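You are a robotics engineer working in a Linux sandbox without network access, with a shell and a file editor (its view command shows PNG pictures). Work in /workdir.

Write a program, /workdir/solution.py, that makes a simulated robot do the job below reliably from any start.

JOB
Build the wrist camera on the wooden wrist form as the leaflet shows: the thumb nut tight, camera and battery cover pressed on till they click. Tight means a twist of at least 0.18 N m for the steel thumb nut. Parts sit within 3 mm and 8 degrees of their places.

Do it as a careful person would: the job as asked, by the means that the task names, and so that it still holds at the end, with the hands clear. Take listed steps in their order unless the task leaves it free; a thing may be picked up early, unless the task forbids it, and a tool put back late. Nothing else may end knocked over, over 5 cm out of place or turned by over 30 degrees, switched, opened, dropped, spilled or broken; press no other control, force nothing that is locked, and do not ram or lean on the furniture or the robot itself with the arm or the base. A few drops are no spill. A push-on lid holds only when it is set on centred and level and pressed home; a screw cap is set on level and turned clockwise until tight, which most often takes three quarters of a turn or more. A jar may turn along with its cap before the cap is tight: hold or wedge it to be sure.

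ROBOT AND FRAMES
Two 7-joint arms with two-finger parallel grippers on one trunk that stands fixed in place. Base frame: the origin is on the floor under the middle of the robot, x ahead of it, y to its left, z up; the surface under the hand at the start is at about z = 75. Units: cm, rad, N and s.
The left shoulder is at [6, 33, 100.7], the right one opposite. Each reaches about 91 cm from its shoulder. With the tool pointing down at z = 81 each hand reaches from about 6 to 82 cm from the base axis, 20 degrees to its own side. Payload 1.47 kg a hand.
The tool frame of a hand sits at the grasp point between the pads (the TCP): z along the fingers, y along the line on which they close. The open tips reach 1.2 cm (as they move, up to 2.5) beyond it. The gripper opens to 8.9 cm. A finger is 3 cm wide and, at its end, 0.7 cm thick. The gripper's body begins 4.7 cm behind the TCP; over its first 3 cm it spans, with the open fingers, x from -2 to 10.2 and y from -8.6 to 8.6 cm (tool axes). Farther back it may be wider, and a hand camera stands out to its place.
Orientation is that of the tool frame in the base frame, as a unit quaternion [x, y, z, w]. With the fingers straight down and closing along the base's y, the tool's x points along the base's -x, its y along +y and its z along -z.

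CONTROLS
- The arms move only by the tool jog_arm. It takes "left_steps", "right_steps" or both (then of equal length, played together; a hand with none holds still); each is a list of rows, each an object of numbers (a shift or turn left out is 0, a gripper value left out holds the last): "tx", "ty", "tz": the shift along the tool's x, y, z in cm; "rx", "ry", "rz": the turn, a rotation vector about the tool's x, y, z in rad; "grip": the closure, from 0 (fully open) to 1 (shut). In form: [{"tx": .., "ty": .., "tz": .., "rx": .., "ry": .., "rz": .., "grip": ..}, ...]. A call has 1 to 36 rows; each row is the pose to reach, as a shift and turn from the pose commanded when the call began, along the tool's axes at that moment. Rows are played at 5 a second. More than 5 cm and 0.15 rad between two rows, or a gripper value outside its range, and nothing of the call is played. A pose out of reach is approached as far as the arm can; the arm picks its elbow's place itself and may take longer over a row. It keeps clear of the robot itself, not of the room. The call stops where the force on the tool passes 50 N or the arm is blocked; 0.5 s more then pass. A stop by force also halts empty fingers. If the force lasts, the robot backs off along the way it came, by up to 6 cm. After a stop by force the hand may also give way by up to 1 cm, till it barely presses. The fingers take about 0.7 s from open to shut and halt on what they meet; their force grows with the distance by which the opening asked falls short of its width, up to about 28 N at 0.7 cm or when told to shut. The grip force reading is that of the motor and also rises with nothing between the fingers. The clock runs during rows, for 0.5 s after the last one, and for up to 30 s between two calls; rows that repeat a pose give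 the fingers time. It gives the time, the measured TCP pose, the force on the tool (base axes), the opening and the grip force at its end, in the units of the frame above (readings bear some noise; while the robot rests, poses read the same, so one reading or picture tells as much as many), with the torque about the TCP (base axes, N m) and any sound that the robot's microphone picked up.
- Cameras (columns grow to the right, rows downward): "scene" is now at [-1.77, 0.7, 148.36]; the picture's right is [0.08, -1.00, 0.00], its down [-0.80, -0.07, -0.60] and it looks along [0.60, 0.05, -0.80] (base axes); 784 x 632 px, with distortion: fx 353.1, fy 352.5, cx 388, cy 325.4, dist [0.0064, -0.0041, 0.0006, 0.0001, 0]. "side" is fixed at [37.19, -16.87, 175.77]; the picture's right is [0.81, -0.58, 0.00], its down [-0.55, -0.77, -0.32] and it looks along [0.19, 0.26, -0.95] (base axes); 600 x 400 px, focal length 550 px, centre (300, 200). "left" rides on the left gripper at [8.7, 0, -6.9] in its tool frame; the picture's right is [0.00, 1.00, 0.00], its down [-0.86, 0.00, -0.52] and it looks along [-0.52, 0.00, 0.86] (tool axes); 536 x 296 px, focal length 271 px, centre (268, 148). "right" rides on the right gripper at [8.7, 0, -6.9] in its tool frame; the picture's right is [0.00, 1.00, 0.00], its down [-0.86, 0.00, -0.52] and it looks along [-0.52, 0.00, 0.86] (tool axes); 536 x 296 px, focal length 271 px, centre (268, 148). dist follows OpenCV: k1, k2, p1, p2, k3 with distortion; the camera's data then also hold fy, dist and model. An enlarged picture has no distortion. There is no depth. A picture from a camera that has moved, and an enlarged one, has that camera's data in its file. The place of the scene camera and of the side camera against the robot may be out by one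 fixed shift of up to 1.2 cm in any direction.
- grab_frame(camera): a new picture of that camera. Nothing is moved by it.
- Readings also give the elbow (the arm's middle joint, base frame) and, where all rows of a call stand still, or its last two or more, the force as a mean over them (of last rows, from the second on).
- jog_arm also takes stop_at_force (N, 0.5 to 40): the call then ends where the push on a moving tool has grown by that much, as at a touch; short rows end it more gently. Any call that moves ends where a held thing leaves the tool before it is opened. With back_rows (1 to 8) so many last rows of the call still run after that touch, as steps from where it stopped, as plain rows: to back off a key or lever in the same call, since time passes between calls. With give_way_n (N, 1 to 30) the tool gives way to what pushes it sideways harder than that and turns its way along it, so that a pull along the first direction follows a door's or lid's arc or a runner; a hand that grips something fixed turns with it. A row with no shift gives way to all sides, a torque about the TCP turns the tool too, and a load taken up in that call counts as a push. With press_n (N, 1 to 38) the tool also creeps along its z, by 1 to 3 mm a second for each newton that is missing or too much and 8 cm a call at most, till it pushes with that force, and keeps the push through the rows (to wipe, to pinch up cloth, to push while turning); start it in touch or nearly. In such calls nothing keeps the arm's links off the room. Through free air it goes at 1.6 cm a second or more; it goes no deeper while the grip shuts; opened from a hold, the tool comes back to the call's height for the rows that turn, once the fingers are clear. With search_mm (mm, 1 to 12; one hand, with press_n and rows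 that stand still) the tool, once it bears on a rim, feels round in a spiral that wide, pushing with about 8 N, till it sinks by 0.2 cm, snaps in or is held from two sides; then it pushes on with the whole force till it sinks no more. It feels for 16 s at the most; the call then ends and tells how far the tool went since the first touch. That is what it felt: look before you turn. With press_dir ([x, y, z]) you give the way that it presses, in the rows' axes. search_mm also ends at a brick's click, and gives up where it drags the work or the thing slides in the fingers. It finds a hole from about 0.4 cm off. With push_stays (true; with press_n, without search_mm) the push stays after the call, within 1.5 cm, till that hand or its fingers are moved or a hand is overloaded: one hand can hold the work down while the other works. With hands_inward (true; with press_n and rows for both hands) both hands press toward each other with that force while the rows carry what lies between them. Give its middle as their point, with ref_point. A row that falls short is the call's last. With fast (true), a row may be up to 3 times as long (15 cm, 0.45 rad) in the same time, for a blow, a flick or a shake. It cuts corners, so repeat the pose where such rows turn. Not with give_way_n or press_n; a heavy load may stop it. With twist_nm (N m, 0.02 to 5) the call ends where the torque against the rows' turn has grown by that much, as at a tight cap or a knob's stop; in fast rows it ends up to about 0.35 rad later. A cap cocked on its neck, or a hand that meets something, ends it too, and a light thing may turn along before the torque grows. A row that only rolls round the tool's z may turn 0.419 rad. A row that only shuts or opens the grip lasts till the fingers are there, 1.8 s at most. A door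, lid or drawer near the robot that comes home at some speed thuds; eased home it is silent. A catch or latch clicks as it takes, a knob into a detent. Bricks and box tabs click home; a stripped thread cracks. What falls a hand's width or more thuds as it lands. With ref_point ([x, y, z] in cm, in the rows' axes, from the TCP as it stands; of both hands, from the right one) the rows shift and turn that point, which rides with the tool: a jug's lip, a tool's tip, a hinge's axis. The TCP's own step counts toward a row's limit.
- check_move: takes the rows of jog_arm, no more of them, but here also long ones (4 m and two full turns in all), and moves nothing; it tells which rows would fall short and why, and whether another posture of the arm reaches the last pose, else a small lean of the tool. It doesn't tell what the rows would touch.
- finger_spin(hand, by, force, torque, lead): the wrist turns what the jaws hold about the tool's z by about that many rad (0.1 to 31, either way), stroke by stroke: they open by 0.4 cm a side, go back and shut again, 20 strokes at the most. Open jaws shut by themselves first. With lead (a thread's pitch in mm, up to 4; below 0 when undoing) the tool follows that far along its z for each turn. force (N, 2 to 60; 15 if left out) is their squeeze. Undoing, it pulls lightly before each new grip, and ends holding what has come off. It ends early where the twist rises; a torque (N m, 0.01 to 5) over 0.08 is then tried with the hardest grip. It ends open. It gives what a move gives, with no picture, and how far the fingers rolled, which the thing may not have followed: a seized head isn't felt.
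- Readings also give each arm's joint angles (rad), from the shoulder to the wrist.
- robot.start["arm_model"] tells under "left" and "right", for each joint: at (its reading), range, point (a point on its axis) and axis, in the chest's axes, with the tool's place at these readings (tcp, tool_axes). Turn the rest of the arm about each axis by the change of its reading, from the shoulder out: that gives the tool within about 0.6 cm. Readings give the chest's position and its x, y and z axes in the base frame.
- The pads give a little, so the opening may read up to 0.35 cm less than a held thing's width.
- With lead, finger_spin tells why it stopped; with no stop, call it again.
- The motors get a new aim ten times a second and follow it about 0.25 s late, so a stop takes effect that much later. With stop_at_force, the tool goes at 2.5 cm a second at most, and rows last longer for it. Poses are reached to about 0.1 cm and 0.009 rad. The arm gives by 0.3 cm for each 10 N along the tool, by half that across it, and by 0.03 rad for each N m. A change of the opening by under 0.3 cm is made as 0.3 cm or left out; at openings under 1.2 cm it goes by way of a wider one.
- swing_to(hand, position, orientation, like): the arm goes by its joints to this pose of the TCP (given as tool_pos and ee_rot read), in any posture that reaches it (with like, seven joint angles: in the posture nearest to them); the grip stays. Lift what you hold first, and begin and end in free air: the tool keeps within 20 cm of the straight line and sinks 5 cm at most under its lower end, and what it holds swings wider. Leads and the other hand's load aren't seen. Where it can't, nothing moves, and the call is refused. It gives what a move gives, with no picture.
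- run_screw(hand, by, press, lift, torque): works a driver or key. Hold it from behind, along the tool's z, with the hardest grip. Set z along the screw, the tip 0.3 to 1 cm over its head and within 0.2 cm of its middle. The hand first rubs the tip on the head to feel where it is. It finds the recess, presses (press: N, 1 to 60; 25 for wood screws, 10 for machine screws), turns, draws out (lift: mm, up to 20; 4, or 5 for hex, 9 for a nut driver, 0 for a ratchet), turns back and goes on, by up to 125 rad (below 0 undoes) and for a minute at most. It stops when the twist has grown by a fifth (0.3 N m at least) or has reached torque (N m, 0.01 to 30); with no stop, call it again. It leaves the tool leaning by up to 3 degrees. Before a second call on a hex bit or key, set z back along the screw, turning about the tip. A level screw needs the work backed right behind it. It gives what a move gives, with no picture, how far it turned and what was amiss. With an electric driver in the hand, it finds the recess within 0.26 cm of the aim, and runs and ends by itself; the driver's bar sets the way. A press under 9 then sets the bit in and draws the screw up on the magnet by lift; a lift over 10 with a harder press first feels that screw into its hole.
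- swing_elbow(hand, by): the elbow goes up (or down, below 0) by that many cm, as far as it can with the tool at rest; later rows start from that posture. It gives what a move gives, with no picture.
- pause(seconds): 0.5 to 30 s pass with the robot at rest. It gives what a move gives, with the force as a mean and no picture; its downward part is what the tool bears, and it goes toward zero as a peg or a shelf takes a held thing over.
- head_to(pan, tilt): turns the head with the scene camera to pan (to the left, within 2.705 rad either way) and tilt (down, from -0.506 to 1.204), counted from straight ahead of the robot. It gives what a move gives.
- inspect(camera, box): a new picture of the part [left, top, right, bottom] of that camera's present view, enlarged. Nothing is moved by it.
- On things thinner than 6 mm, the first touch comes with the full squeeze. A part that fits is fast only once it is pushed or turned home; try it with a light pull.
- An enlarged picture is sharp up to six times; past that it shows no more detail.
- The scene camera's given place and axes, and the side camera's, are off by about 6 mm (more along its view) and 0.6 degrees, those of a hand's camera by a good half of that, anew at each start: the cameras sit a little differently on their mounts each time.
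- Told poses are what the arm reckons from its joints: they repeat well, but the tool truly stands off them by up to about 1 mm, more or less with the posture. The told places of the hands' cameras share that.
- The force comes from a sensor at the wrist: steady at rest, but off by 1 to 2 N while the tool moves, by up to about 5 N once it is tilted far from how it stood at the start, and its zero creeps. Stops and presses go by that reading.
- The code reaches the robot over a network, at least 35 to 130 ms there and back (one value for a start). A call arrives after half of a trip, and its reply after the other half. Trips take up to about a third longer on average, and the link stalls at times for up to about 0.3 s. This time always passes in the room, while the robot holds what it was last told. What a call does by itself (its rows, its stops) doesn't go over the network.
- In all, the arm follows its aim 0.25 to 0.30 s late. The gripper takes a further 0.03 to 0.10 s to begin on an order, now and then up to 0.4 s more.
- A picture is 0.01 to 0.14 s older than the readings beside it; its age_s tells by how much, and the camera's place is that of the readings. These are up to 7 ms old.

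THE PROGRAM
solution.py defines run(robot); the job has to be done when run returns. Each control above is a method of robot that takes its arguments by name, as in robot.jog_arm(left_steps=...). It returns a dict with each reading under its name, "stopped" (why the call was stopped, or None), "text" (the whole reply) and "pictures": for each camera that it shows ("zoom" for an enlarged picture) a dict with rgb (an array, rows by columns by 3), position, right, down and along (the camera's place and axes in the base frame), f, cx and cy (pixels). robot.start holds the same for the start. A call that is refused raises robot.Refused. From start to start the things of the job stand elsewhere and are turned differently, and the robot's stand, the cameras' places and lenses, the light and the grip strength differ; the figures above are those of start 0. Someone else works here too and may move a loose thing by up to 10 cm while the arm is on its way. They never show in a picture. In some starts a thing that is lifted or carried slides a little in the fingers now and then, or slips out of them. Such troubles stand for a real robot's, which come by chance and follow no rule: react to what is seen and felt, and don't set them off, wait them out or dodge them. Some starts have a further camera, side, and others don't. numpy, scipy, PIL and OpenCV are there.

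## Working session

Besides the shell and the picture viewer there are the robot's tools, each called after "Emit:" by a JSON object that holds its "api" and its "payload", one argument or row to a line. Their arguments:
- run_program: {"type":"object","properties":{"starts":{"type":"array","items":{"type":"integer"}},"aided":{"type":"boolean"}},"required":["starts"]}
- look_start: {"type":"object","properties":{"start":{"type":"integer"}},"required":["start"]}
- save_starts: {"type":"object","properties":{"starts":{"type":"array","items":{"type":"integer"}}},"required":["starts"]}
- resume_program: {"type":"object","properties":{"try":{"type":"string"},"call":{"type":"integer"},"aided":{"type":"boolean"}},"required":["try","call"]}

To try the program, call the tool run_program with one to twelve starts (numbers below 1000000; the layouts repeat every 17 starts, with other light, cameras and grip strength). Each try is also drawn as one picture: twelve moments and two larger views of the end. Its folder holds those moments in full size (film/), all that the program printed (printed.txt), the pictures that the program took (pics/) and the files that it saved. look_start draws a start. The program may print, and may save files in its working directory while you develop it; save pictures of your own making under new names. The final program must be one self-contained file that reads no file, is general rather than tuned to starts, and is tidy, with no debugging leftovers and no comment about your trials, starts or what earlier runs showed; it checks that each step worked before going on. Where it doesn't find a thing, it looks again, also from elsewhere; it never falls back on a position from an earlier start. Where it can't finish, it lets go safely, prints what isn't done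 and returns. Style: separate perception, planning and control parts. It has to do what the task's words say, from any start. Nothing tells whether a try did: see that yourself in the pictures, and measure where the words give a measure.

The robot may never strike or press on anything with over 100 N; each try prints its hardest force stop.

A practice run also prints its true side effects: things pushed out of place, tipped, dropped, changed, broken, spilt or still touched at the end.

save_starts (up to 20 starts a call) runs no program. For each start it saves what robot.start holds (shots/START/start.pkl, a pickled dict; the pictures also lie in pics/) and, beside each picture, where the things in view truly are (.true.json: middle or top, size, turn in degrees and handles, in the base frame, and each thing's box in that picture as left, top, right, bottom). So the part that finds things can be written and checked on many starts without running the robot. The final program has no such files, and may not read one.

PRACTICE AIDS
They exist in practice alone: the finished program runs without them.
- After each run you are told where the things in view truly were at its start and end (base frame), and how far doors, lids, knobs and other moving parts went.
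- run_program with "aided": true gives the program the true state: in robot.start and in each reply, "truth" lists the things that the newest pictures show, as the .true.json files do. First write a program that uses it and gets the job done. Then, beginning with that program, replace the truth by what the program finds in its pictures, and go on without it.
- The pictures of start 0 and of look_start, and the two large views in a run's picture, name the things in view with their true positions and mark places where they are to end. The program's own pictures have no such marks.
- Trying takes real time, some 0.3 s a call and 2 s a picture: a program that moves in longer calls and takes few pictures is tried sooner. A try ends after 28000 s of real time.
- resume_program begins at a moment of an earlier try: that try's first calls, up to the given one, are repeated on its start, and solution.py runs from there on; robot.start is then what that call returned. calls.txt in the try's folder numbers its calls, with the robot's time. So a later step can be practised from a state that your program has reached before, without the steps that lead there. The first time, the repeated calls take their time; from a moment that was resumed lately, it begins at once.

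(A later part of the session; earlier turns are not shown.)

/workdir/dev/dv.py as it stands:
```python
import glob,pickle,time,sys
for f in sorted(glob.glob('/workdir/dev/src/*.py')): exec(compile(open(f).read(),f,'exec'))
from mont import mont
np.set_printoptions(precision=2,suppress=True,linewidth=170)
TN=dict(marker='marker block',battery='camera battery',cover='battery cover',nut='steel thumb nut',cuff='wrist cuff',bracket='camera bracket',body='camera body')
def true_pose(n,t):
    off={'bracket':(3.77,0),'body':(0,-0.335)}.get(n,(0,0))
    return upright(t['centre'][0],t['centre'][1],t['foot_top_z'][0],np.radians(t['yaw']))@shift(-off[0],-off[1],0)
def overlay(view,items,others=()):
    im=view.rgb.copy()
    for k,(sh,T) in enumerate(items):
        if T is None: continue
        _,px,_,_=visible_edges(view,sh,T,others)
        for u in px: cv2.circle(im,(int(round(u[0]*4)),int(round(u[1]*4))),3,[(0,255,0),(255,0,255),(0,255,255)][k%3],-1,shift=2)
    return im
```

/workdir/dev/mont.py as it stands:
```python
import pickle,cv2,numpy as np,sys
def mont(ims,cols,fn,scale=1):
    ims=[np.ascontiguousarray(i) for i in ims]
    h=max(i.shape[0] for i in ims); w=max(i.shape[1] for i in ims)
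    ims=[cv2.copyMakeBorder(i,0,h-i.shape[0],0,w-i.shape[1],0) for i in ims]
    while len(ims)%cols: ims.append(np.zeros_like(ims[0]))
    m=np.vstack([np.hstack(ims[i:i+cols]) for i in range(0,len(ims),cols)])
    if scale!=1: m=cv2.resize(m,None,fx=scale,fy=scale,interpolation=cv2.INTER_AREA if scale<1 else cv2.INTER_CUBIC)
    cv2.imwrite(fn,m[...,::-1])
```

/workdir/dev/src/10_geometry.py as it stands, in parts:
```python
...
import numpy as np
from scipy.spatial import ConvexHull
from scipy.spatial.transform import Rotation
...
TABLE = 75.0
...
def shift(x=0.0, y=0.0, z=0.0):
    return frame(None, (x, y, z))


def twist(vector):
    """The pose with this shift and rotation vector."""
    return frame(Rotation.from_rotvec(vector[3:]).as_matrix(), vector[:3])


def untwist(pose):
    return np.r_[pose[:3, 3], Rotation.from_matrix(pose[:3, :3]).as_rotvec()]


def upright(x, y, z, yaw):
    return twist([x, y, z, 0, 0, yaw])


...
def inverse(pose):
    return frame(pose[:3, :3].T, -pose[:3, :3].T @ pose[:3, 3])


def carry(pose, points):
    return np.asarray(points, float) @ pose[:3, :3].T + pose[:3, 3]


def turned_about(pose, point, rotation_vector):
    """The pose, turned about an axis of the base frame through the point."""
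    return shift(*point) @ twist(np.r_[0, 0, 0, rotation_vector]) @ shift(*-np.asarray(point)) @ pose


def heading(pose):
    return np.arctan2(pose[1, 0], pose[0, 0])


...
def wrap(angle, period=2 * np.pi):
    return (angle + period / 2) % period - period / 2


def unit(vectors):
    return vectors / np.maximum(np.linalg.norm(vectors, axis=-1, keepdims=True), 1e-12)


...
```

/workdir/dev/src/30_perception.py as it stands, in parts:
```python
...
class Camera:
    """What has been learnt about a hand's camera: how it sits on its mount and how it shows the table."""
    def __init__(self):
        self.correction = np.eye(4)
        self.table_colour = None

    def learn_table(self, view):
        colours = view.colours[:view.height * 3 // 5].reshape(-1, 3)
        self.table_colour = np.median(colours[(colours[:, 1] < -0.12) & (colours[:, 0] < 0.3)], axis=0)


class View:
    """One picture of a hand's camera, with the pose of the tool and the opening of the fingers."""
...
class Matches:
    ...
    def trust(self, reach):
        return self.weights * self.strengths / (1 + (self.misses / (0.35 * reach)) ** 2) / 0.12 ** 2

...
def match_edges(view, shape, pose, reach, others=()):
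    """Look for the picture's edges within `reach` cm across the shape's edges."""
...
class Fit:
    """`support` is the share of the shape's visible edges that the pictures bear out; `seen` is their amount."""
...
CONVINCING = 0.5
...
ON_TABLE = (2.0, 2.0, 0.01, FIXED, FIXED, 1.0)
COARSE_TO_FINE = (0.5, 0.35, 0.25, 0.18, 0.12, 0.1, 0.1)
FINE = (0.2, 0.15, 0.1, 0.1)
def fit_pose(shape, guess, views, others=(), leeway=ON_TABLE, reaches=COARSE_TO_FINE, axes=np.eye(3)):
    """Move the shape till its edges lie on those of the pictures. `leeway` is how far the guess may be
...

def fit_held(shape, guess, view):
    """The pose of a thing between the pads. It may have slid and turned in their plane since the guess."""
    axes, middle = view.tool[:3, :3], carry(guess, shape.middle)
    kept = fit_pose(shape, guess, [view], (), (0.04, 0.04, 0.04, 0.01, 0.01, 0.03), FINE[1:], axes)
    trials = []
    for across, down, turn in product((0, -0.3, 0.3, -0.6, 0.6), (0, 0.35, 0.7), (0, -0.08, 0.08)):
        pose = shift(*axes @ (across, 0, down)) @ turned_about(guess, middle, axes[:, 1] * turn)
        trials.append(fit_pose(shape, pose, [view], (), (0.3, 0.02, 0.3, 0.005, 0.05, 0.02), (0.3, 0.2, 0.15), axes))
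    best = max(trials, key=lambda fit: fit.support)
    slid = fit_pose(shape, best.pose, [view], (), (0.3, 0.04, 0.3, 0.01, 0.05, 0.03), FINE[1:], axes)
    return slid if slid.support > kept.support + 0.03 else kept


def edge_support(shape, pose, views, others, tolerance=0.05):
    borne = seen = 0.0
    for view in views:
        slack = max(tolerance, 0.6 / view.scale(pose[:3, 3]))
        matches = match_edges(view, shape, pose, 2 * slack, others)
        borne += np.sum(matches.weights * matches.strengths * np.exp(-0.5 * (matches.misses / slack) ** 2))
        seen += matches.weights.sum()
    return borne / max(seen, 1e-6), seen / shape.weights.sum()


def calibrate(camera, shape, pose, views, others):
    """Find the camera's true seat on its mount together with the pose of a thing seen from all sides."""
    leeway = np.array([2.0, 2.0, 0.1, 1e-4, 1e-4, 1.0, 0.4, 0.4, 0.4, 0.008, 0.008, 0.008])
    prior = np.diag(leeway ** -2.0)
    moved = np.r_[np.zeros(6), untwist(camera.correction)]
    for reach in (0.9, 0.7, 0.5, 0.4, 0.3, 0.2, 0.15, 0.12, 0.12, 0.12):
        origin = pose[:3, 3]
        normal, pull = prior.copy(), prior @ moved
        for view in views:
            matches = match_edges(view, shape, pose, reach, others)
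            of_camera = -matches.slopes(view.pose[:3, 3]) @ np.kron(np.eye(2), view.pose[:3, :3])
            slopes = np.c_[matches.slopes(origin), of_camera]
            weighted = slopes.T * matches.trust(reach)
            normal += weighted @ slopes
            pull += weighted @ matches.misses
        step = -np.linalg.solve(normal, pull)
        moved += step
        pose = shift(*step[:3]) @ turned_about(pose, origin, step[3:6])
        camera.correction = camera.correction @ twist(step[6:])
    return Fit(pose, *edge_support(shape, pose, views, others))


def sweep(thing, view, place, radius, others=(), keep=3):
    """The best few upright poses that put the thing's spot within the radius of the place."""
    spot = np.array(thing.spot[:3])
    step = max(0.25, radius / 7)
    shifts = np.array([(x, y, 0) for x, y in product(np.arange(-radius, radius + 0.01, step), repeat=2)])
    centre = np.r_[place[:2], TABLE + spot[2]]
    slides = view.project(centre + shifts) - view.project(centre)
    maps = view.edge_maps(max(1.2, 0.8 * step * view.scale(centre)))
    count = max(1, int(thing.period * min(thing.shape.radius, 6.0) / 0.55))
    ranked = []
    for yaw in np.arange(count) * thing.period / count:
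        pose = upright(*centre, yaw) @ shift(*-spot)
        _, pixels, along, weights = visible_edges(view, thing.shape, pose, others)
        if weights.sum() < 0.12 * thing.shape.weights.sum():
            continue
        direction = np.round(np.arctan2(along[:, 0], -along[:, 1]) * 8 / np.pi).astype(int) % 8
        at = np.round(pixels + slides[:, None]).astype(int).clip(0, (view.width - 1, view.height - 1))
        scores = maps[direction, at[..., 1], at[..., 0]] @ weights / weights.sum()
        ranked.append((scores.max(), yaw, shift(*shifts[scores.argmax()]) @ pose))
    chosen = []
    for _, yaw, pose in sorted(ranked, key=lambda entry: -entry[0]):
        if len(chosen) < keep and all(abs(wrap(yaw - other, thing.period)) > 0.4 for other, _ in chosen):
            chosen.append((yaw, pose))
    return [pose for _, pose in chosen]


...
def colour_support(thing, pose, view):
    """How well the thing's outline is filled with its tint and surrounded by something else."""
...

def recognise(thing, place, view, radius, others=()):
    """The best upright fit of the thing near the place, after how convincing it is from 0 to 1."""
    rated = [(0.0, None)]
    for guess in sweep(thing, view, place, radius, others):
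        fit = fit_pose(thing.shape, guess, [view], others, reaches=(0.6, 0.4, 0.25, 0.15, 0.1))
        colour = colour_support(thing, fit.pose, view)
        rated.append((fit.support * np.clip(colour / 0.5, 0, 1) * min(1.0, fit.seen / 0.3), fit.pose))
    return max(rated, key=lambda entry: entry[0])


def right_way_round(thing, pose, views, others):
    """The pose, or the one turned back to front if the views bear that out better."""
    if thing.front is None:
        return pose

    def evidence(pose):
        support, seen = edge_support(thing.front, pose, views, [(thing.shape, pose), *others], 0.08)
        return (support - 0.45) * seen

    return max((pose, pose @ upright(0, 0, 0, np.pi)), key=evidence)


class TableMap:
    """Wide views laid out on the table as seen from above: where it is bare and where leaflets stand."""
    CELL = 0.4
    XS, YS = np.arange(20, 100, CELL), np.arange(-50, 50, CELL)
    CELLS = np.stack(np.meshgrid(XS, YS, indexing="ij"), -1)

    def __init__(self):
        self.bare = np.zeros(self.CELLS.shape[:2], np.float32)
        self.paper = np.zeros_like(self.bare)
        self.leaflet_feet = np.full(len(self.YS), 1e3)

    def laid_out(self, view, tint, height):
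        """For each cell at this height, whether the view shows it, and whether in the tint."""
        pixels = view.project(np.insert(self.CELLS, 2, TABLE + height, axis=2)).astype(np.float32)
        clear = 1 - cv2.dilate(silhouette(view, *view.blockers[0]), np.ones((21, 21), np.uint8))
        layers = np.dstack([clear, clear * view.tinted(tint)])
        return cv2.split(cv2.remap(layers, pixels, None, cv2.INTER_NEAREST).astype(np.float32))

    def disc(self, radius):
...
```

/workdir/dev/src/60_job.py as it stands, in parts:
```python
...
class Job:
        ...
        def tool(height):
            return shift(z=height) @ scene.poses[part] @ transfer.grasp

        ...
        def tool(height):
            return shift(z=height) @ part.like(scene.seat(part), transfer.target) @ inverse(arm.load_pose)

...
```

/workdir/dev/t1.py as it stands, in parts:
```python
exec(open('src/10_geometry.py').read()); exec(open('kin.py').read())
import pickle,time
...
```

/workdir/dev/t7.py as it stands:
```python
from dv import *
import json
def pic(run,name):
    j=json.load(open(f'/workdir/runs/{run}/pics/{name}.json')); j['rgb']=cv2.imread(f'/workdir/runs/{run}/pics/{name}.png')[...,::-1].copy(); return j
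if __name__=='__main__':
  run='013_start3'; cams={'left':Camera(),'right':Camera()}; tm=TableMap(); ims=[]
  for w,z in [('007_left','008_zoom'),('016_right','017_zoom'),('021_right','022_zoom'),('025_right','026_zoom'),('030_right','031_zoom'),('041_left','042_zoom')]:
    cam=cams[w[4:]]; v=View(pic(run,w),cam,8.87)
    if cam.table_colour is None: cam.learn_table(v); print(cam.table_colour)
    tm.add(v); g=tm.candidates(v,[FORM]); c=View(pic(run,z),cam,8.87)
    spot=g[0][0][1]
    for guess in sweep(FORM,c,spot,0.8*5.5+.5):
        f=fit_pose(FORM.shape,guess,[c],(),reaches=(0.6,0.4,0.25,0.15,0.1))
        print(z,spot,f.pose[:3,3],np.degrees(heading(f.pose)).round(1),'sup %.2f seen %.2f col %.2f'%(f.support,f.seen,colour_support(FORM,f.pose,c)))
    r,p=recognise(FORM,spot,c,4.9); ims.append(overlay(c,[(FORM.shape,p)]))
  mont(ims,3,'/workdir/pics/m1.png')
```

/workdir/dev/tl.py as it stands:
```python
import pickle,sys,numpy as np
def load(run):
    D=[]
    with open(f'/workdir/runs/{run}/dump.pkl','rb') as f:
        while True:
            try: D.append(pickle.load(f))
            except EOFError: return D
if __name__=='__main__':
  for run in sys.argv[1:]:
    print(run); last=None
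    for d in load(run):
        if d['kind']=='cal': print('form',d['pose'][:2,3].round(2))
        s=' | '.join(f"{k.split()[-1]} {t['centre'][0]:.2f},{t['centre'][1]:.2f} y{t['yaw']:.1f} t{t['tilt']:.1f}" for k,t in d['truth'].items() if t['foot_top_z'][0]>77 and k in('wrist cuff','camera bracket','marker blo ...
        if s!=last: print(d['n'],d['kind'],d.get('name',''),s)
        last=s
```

View /workdir/pics/m1.png

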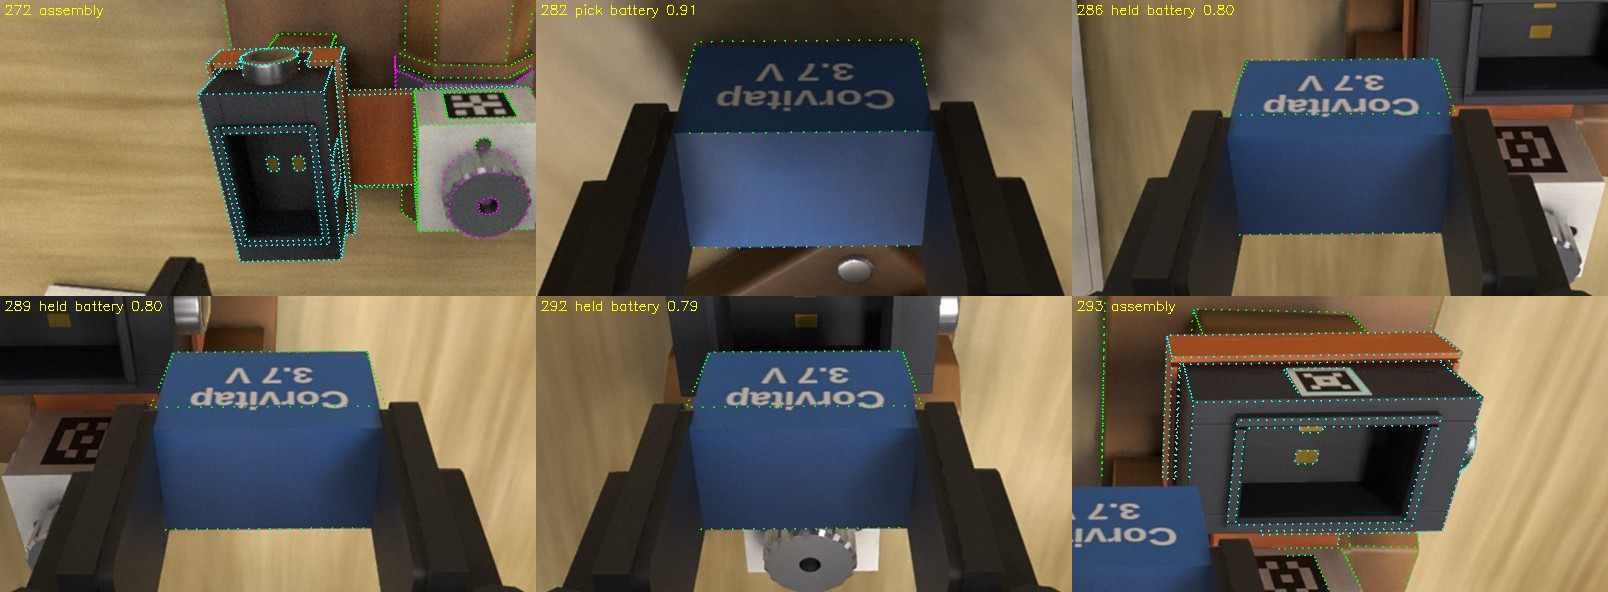

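```bash
cd /workdir/dev; cp -r src src_v13; python3 - <<'P'
import re
def sub(f,a,b):
    s=open(f).read(); assert s.count(a)==1,(f,a,s.count(a)); open(f,'w').write(s.replace(a,b))
def cut(f,a,b,new):
    s=open(f).read(); i=s.index(a); j=s.index(b,i) if b else len(s); open(f,'w').write(s[:i]+new+s[j:])
sub('src/10_geometry.py','from scipy.spatial import ConvexHull','from scipy.optimize import least_squares\nfrom scipy.spatial import ConvexHull')
f='src/30_perception.py'
sub(f,"        self.correction = np.eye(4)\n","        self.correction = np.eye(4)\n        self.calibrated = False\n")
sub(f,"COARSE_TO_FINE =","ROUGHLY_ON_TABLE = (2.0, 2.0, 0.5, 0.01, 0.01, 1.0)\nANYHOW = (0.5, 0.5, 0.5, 0.1, 0.1, 0.2)\nCOARSE_TO_FINE =")
cut(f,"def fit_held","def edge_support",'''def fit_held(shape, guess, view):
    """The pose of a thing between the pads. It may have slid in their plane since the guess, and turned a little."""
    axes, middle = view.tool[:3, :3], carry(guess, shape.middle)
    leeway = (0.3, 0.03, 0.3, 0.005, 0.005, 0.02)
    kept = fit_pose(shape, guess, [view], (), (0.04, 0.04, 0.04, *leeway[3:]), FINE[1:], axes)
    trials = [(kept.support + 0.03, kept)]
    for across, down, turn in product((0, -0.3, 0.3, -0.6, 0.6), (0, 0.35, 0.7), (0, -0.07, 0.07)):
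        pose = shift(*axes @ (across, 0, down)) @ turned_about(guess, middle, axes[:, 1] * turn)
        fit = fit_pose(shape, pose, [view], (), leeway, (0.3, 0.2, 0.12, 0.1), axes)
        trials.append((fit.support - abs(turn), fit))
    return max(trials, key=lambda trial: trial[0])[1]


''')
cut(f,"def calibrate","def sweep",'')
cut(f,"def recognise","def right_way_round",'''def recognise(thing, place, view, radius, others=()):
    """The best upright fit of the thing near the place, after how convincing it is from 0 to 1.
    Until its camera is calibrated, a view may show the table nearer or farther than it is."""
    depths, leeway = ((0,), ON_TABLE) if view.camera.calibrated else ((0, -0.8, 0.8, -1.6, 1.6), ROUGHLY_ON_TABLE)
    rated = [(0.0, None)]
    for guess, depth in product(sweep(thing, view, place, radius, others), depths):
        guess = shift(*depth * unit(guess[:3, 3] - view.pose[:3, 3])) @ guess
        fit = fit_pose(thing.shape, guess, [view], others, leeway, (0.6, 0.4, 0.25, 0.15, 0.1))
        colour = colour_support(thing, fit.pose, view)
        rated.append((fit.support * np.clip(colour / 0.5, 0, 1) * min(1.0, fit.seen / 0.3), fit.pose))
    return max(rated, key=lambda entry: entry[0])


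MOUNT_LEEWAY = np.array([0.5, 0.5, 0.7, 0.008, 0.008, 0.008])


def reconcile(thing, pose, views):
    """The correction of the camera's seat that makes its views agree on a thing on the table, and that thing's pose."""
    sightings = [(view, *recognise(thing, carry(pose, thing.spot[:3]), view, 2.5)) for view in views]
    sightings = [(view.told, carry(inverse(view.pose) @ seen, thing.shape.corners[::4])) for view, rating, seen in sightings
                 if rating > CONVINCING and abs(wrap(heading(seen) - heading(pose))) < 0.3]

    def misses(values):
        corners = carry(upright(*values[6:8], TABLE, values[8]), thing.shape.corners[::4])
        gaps = [carry(told @ twist(values[:6]), seen) - corners for told, seen in sightings]
        return np.r_[np.ravel(gaps), 0.3 * values[:6] / MOUNT_LEEWAY]

    values = least_squares(misses, np.r_[np.zeros(6), pose[:2, 3], heading(pose)], loss="soft_l1", f_scale=0.2).x
    return twist(values[:6]), upright(*values[6:8], TABLE, values[8])


def calibrate(camera, thing, pose, views):
    """Find the camera's true seat on its mount together with the pose of a thing seen from all sides."""
    camera.correction, pose = reconcile(thing, pose, views)
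    prior = np.diag(np.r_[2.0, 2.0, 0.1, 1e-4, 1e-4, 1.0, MOUNT_LEEWAY] ** -2.0)
    moved = np.r_[np.zeros(6), untwist(camera.correction)]
    for reach in (0.4, 0.3, 0.2, 0.15, 0.12, 0.12, 0.12):
        origin = pose[:3, 3]
        normal, pull = prior.copy(), prior @ moved
        for view in views:
            matches = match_edges(view, thing.shape, pose, reach)
            of_camera = -matches.slopes(view.pose[:3, 3]) @ np.kron(np.eye(2), view.pose[:3, :3])
            slopes = np.c_[matches.slopes(origin), of_camera]
            weighted = slopes.T * matches.trust(reach)
            normal += weighted @ slopes
            pull += weighted @ matches.misses
        step = -np.linalg.solve(normal, pull)
        moved += step
        pose = shift(*step[:3]) @ turned_about(pose, origin, step[3:6])
        camera.correction = camera.correction @ twist(step[6:])
    return Fit(pose, *edge_support(thing.shape, pose, views, ()))


''')
P
cat > t8.py <<'P'
from t7 import *
run='013_start3'
for h,zs in (('left',['008_zoom','037_zoom','042_zoom','052_zoom']),('right',['017_zoom','022_zoom','026_zoom','031_zoom'])):
    cam=Camera(); cam.learn_table(View(pic(run,'007_left' if h=='left' else '016_right'),cam,8.87)); vs=[View(pic(run,z),cam,8.87) for z in zs]
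    t=time.time(); print([round(recognise(FORM,np.array([63,-6]),v,4.9)[0],2) for v in vs],time.time()-t)
    c,p=reconcile(FORM,upright(64.4,-2.5,75,0),vs); print(untwist(c)*[1,1,1,57,57,57],p[:3,3])
    f=calibrate(cam,FORM,upright(64.4,-2.5,75,0),vs); print(h,f.pose[:3,3],round(f.support,2),untwist(cam.correction)*[1,1,1,57,57,57])
P
python3 t8.py
cat > dd.py <<'P'
from dv import *
from tl import load
BY={t.name:t for t in (FORM,*PARTS)}
def mkview(d):
    cam=Camera(); cam.correction=d['corr']; cam.table_colour=d['tc']; cam.calibrated=True
    T=d['told']; v=View(dict(rgb=cv2.imdecode(d['rgb'],1),f=d['f'],cx=d['c'][0]+.5,cy=d['c'][1]+.5,right=T[:3,0],down=T[:3,1],along=T[:3,2],position=T[:3,3]),cam,d['op'])
    v.blockers+=[(BY[n].shape,P) for n,P in d['load']]; return v
P
cat > t9.py <<'P'
from dd import *
for run in sys.argv[1:]:
  for d in load(run):
    if d['kind']!='held': continue
    v=mkview(d['views'][0]); th=BY[d['name']]; b=inverse(v.tool)
    sl=lambda P:np.r_[carry(b@P,th.shape.middle)-carry(b@d['guess'],th.shape.middle),np.degrees(untwist(b@P@inverse(b@d['guess']))[3:])]
    f=fit_held(th.shape,d['guess'],v)
    if np.abs(sl(f.pose)[:3]).max()>.06 or np.abs(sl(d['pose'])[:3]).max()>.06: print(run,d['n'],th.name,'old',sl(d['pose']),'new',sl(f.pose),round(f.support,2))
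P
python3 t9.py 013_start1 013_start2 013_start7
```

```text
[np.float64(0.81), np.float64(0.8), np.float64(0.75), np.float64(0.72)] 3.8755900859832764
[-0.17  0.   -1.02  0.03 -0.23 -0.11] [63.62 -3.16 75.  ]
left [63.57 -3.05 74.98] 0.72 [-0.1   0.13 -0.82  0.17 -0.27 -0.06]
[np.float64(0.75), np.float64(0.75), np.float64(0.79), np.float64(0.74)] 3.997318983078003
[ 0.01 -0.23 -1.16 -0.24 -0.06 -0.37] [63.53 -2.97 75.  ]
right [63.51 -3.03 74.98] 0.75 [-0.18 -0.18 -1.03 -0.16  0.15 -0.34]
013_start1 90 wrist cuff old [-0.05 -0.04  0.04  0.17 -0.23  0.22] new [-0.07 -0.03  0.07  0.07  0.    0.11] 0.88
013_start1 155 marker block old [-0.12 -0.    0.12  0.01 -0.51  0.05] new [-0.12 -0.    0.12 -0.   -0.1   0.01] 0.92
013_start1 231 thumb nut old [-0.01 -0.01  0.41 -0.01  0.54  0.  ] new [-0.1  -0.    0.49 -0.   -0.01  0.  ] 0.91
013_start1 286 battery old [  0.09  -0.    -0.07  -0.02 -11.32   0.  ] new [-0.18 -0.    0.18 -0.   -0.02  0.03] 0.69
013_start2 117 camera bracket old [-0.02 -0.01  0.03  0.4   0.16  0.34] new [-0.08 -0.    0.1   0.19 -0.03  0.25] 0.82
013_start2 132 camera bracket old [-0.02 -0.01  0.03  0.46  0.26  0.29] new [-0.07  0.    0.1   0.19  0.02  0.15] 0.81
013_start2 165 marker block old [-0.13 -0.    0.12 -0.03  0.07  0.08] new [-0.12 -0.    0.12 -0.01  0.02  0.06] 0.95
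013_start2 234 camera body old [-0.16 -0.01  0.15  0.08 -0.05  0.13] new [-0.14 -0.01  0.14  0.02  0.01  0.06] 0.84
013_start2 280 battery old [-0.24 -0.    0.23 -0.   -0.94  0.19] new [-0.17 -0.    0.16 -0.   -0.04  0.01] 0.84
013_start7 131 camera bracket old [-0.01  0.01  0.47  0.2   1.11  0.08] new [-0.05  0.01  0.51 -0.01  0.26 -0.12] 0.8
013_start7 234 camera body old [-0.01  0.    0.02 -0.02  0.18 -0.04] new [-0.08  0.    0.08 -0.02  0.03 -0.  ] 0.86
013_start7 274 camera body old [-0.07  0.    0.46 -0.06  0.5  -0.09] new [-0.09  0.    0.48 -0.01  0.14 -0.06] 0.9
013_start7 303 battery old [-0.13 -0.    0.11 -0.03 -0.51  0.  ] new [-0.1  -0.    0.09 -0.01 -0.03 -0.01] 0.89
013_start7 306 battery old [ 0.03 -0.    0.17 -0.02  0.19 -0.02] new [-0.   -0.    0.2  -0.    0.   -0.02] 0.87
```

```bash
cd /workdir/dev; cat > t10.py <<'P'
from dd import *
for run in sys.argv[1:]:
  last=None
  for d in load(run):
    if d['kind'] not in('held','pick'): continue
    v=mkview(d['views'][0]); th=BY[d['name']]; b=inverse(v.tool); ax=v.tool[:3,:3]
    if d['kind']=='pick': G=b@d['pose']; k=0
    g=v.tool@G; k+=1
    if k>3: continue
    sl=lambda P:(carry(b@P,th.shape.middle)-carry(G,th.shape.middle))[[0,2]]
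    one=max((fit_pose(th.shape,shift(*ax@(0,0,z))@g,[v],(),(.01,.03,.3,.005,.005,.02),(.3,.2,.12,.1),ax) for z in (0,.3,.6)),key=lambda f:f.support)
    fr=fit_pose(th.shape,one.pose,[v],(),(.5,.03,.5,.005,.005,.02),(.2,.15,.12,.1,.1),ax)
    print(run[4:],d['n'],d['kind'],th.name.split()[-1],'one',sl(one.pose),'%.2f'%one.support,'free',sl(fr.pose),'%.2f'%fr.support)
P
python3 t10.py 013_start1 013_start2 013_start7 | awk '{print}' | cut -c1-110
```

```text
start1 86 pick cuff one [0. 0.] 0.71 free [ 0.01 -0.01] 0.73
start1 90 held cuff one [-0.   -0.03] 0.82 free [-0.05  0.02] 0.90
start1 93 held cuff one [-0.   -0.04] 0.78 free [-0.04  0.01] 0.80
start1 119 pick bracket one [-0.    0.03] 0.81 free [-0.04  0.07] 0.83
start1 122 held bracket one [-0.    0.03] 0.75 free [-0.05  0.07] 0.79
start1 125 held bracket one [-0.    0.03] 0.75 free [-0.05  0.08] 0.78
start1 152 pick block one [-0.    0.02] 0.85 free [-0.1   0.11] 0.93
start1 155 held block one [-0.    0.02] 0.86 free [-0.1  0.1] 0.92
start1 158 held block one [-0.    0.02] 0.86 free [-0.1  0.1] 0.93
start1 216 pick nut one [-0.  0.] 0.92 free [-0.02  0.02] 0.92
start1 220 held nut one [-0.    0.01] 0.92 free [-0.03  0.04] 0.92
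start1 223 held nut one [0.   0.01] 0.91 free [-0.    0.01] 0.91
start1 252 pick body one [-0.    0.03] 0.79 free [-0.08  0.1 ] 0.83
start1 255 held body one [-0.    0.03] 0.78 free [-0.07  0.09] 0.81
start1 258 held body one [-0.    0.04] 0.76 free [-0.09  0.12] 0.82
start1 282 pick battery one [-0.  0.] 0.92 free [-0.03  0.03] 0.92
start1 286 held battery one [-0.    0.02] 0.60 free [-0.14  0.14] 0.68
start1 289 held battery one [-0.    0.02] 0.64 free [-0.12  0.14] 0.70
start1 314 pick cover one [-0.  0.] 0.95 free [-0.02  0.02] 0.96
start1 318 held cover one [-0.    0.01] 0.90 free [-0.02  0.03] 0.90
start1 321 held cover one [-0.    0.01] 0.91 free [-0.02  0.03] 0.91
start2 81 pick cuff one [-0.    0.01] 0.83 free [-0.03  0.05] 0.83
start2 85 held cuff one [-0.    0.03] 0.84 free [-0.01  0.04] 0.84
start2 88 held cuff one [0. 0.] 0.84 free [ 0.03 -0.04] 0.85
start2 114 pick bracket one [-0.    0.02] 0.55 free [-0.05  0.07] 0.57
start2 117 held bracket one [-0.    0.02] 0.77 free [-0.07  0.09] 0.82
start2 129 pick bracket one [-0.01  0.03] 0.77 free [-0.06  0.08] 0.82
start2 132 held bracket one [-0.01  0.03] 0.75 free [-0.06  0.08] 0.81
start2 135 held bracket one [-0.01  0.04] 0.75 free [-0.07  0.1 ] 0.81
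start2 162 pick block one [-0.    0.02] 0.88 free [-0.1  0.1] 0.95
start2 165 held block one [-0.    0.01] 0.85 free [-0.13  0.12] 0.95
start2 168 held block one [-0.    0.01] 0.84 free [-0.13  0.12] 0.94
start2 195 pick nut one [0. 0.] 0.92 free [ 0. -0.] 0.92
start2 198 held nut one [0. 0.] 0.91 free [0. 0.] 0.91
start2 201 held nut one [-0.    0.01] 0.94 free [-0.    0.01] 0.94
start2 230 pick body one [-0.    0.05] 0.81 free [-0.11  0.12] 0.89
start2 234 held body one [-0.    0.04] 0.76 free [-0.13  0.14] 0.85
start2 246 pick body one [-0.    0.02] 0.87 free [-0.07  0.08] 0.89
start2 249 held body one [-0.    0.02] 0.84 free [-0.08  0.08] 0.87
start2 252 held body one [-0.    0.02] 0.82 free [-0.08  0.08] 0.87
start2 276 pick battery one [-0.    0.01] 0.81 free [-0.13  0.13] 0.85
start2 280 held battery one [-0.    0.01] 0.75 free [-0.12  0.13] 0.83
start2 283 held battery one [-0.  0.] 0.80 free [-0.13  0.13] 0.89
start2 310 pick cover one [-0.    0.01] 0.96 free [-0.06  0.06] 0.97
start2 314 held cover one [-0.    0.01] 0.95 free [-0.05  0.05] 0.96
start2 317 held cover one [-0.    0.01] 0.95 free [-0.05  0.05] 0.96
start7 94 pick cuff one [-0.    0.01] 0.92 free [-0.02  0.04] 0.92
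start7 98 held cuff one [-0.  0.] 0.91 free [-0.02  0.03] 0.92
start7 101 held cuff one [-0.    0.01] 0.91 free [-0.    0.02] 0.91
start7 128 pick bracket one [-0.    0.02] 0.84 free [-0.03  0.04] 0.85
start7 131 held bracket one [-0.    0.47] 0.79 free [-0.03  0.49] 0.82
start7 134 held bracket one [-0.    0.47] 0.80 free [-0.03  0.49] 0.83
start7 162 pick block one [-0.    0.01] 0.88 free [-0.05  0.06] 0.91
start7 165 held block one [-0.    0.01] 0.91 free [-0.07  0.06] 0.94
start7 168 held block one [-0.    0.02] 0.93 free [-0.06  0.06] 0.95
start7 195 pick nut one [ 0. -0.] 0.94 free [ 0.01 -0.01] 0.94
start7 199 held nut one [0. 0.] 0.93 free [ 0.03 -0.03] 0.93
start7 202 held nut one [ 0. -0.] 0.94 free [ 0.05 -0.05] 0.95
start7 231 pick body one [-0.    0.01] 0.86 free [-0.04  0.04] 0.87
start7 234 held body one [-0.    0.03] 0.83 free [-0.07  0.08] 0.86
start7 247 pick body one [-0.    0.02] 0.87 free [-0.06  0.06] 0.89
start7 271 pick body one [-0.    0.01] 0.87 free [-0.04  0.04] 0.88
start7 274 held body one [-0.    0.41] 0.85 free [-0.08  0.47] 0.91
start7 277 held body one [-0.   0.4] 0.83 free [-0.08  0.47] 0.89
start7 300 pick battery one [-0.  0.] 0.91 free [-0.02  0.03] 0.92
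start7 303 held battery one [-0.    0.01] 0.85 free [-0.06  0.06] 0.88
start7 306 held battery one [-0.    0.19] 0.85 free [-0.06  0.25] 0.87
start7 332 pick cover one [-0.  0.] 0.96 free [-0.03  0.02] 0.96
start7 335 held cover one [-0.  0.] 0.94 free [-0.03  0.03] 0.94
start7 338 held cover one [-0.    0.01] 0.93 free [-0.03  0.03] 0.94
```

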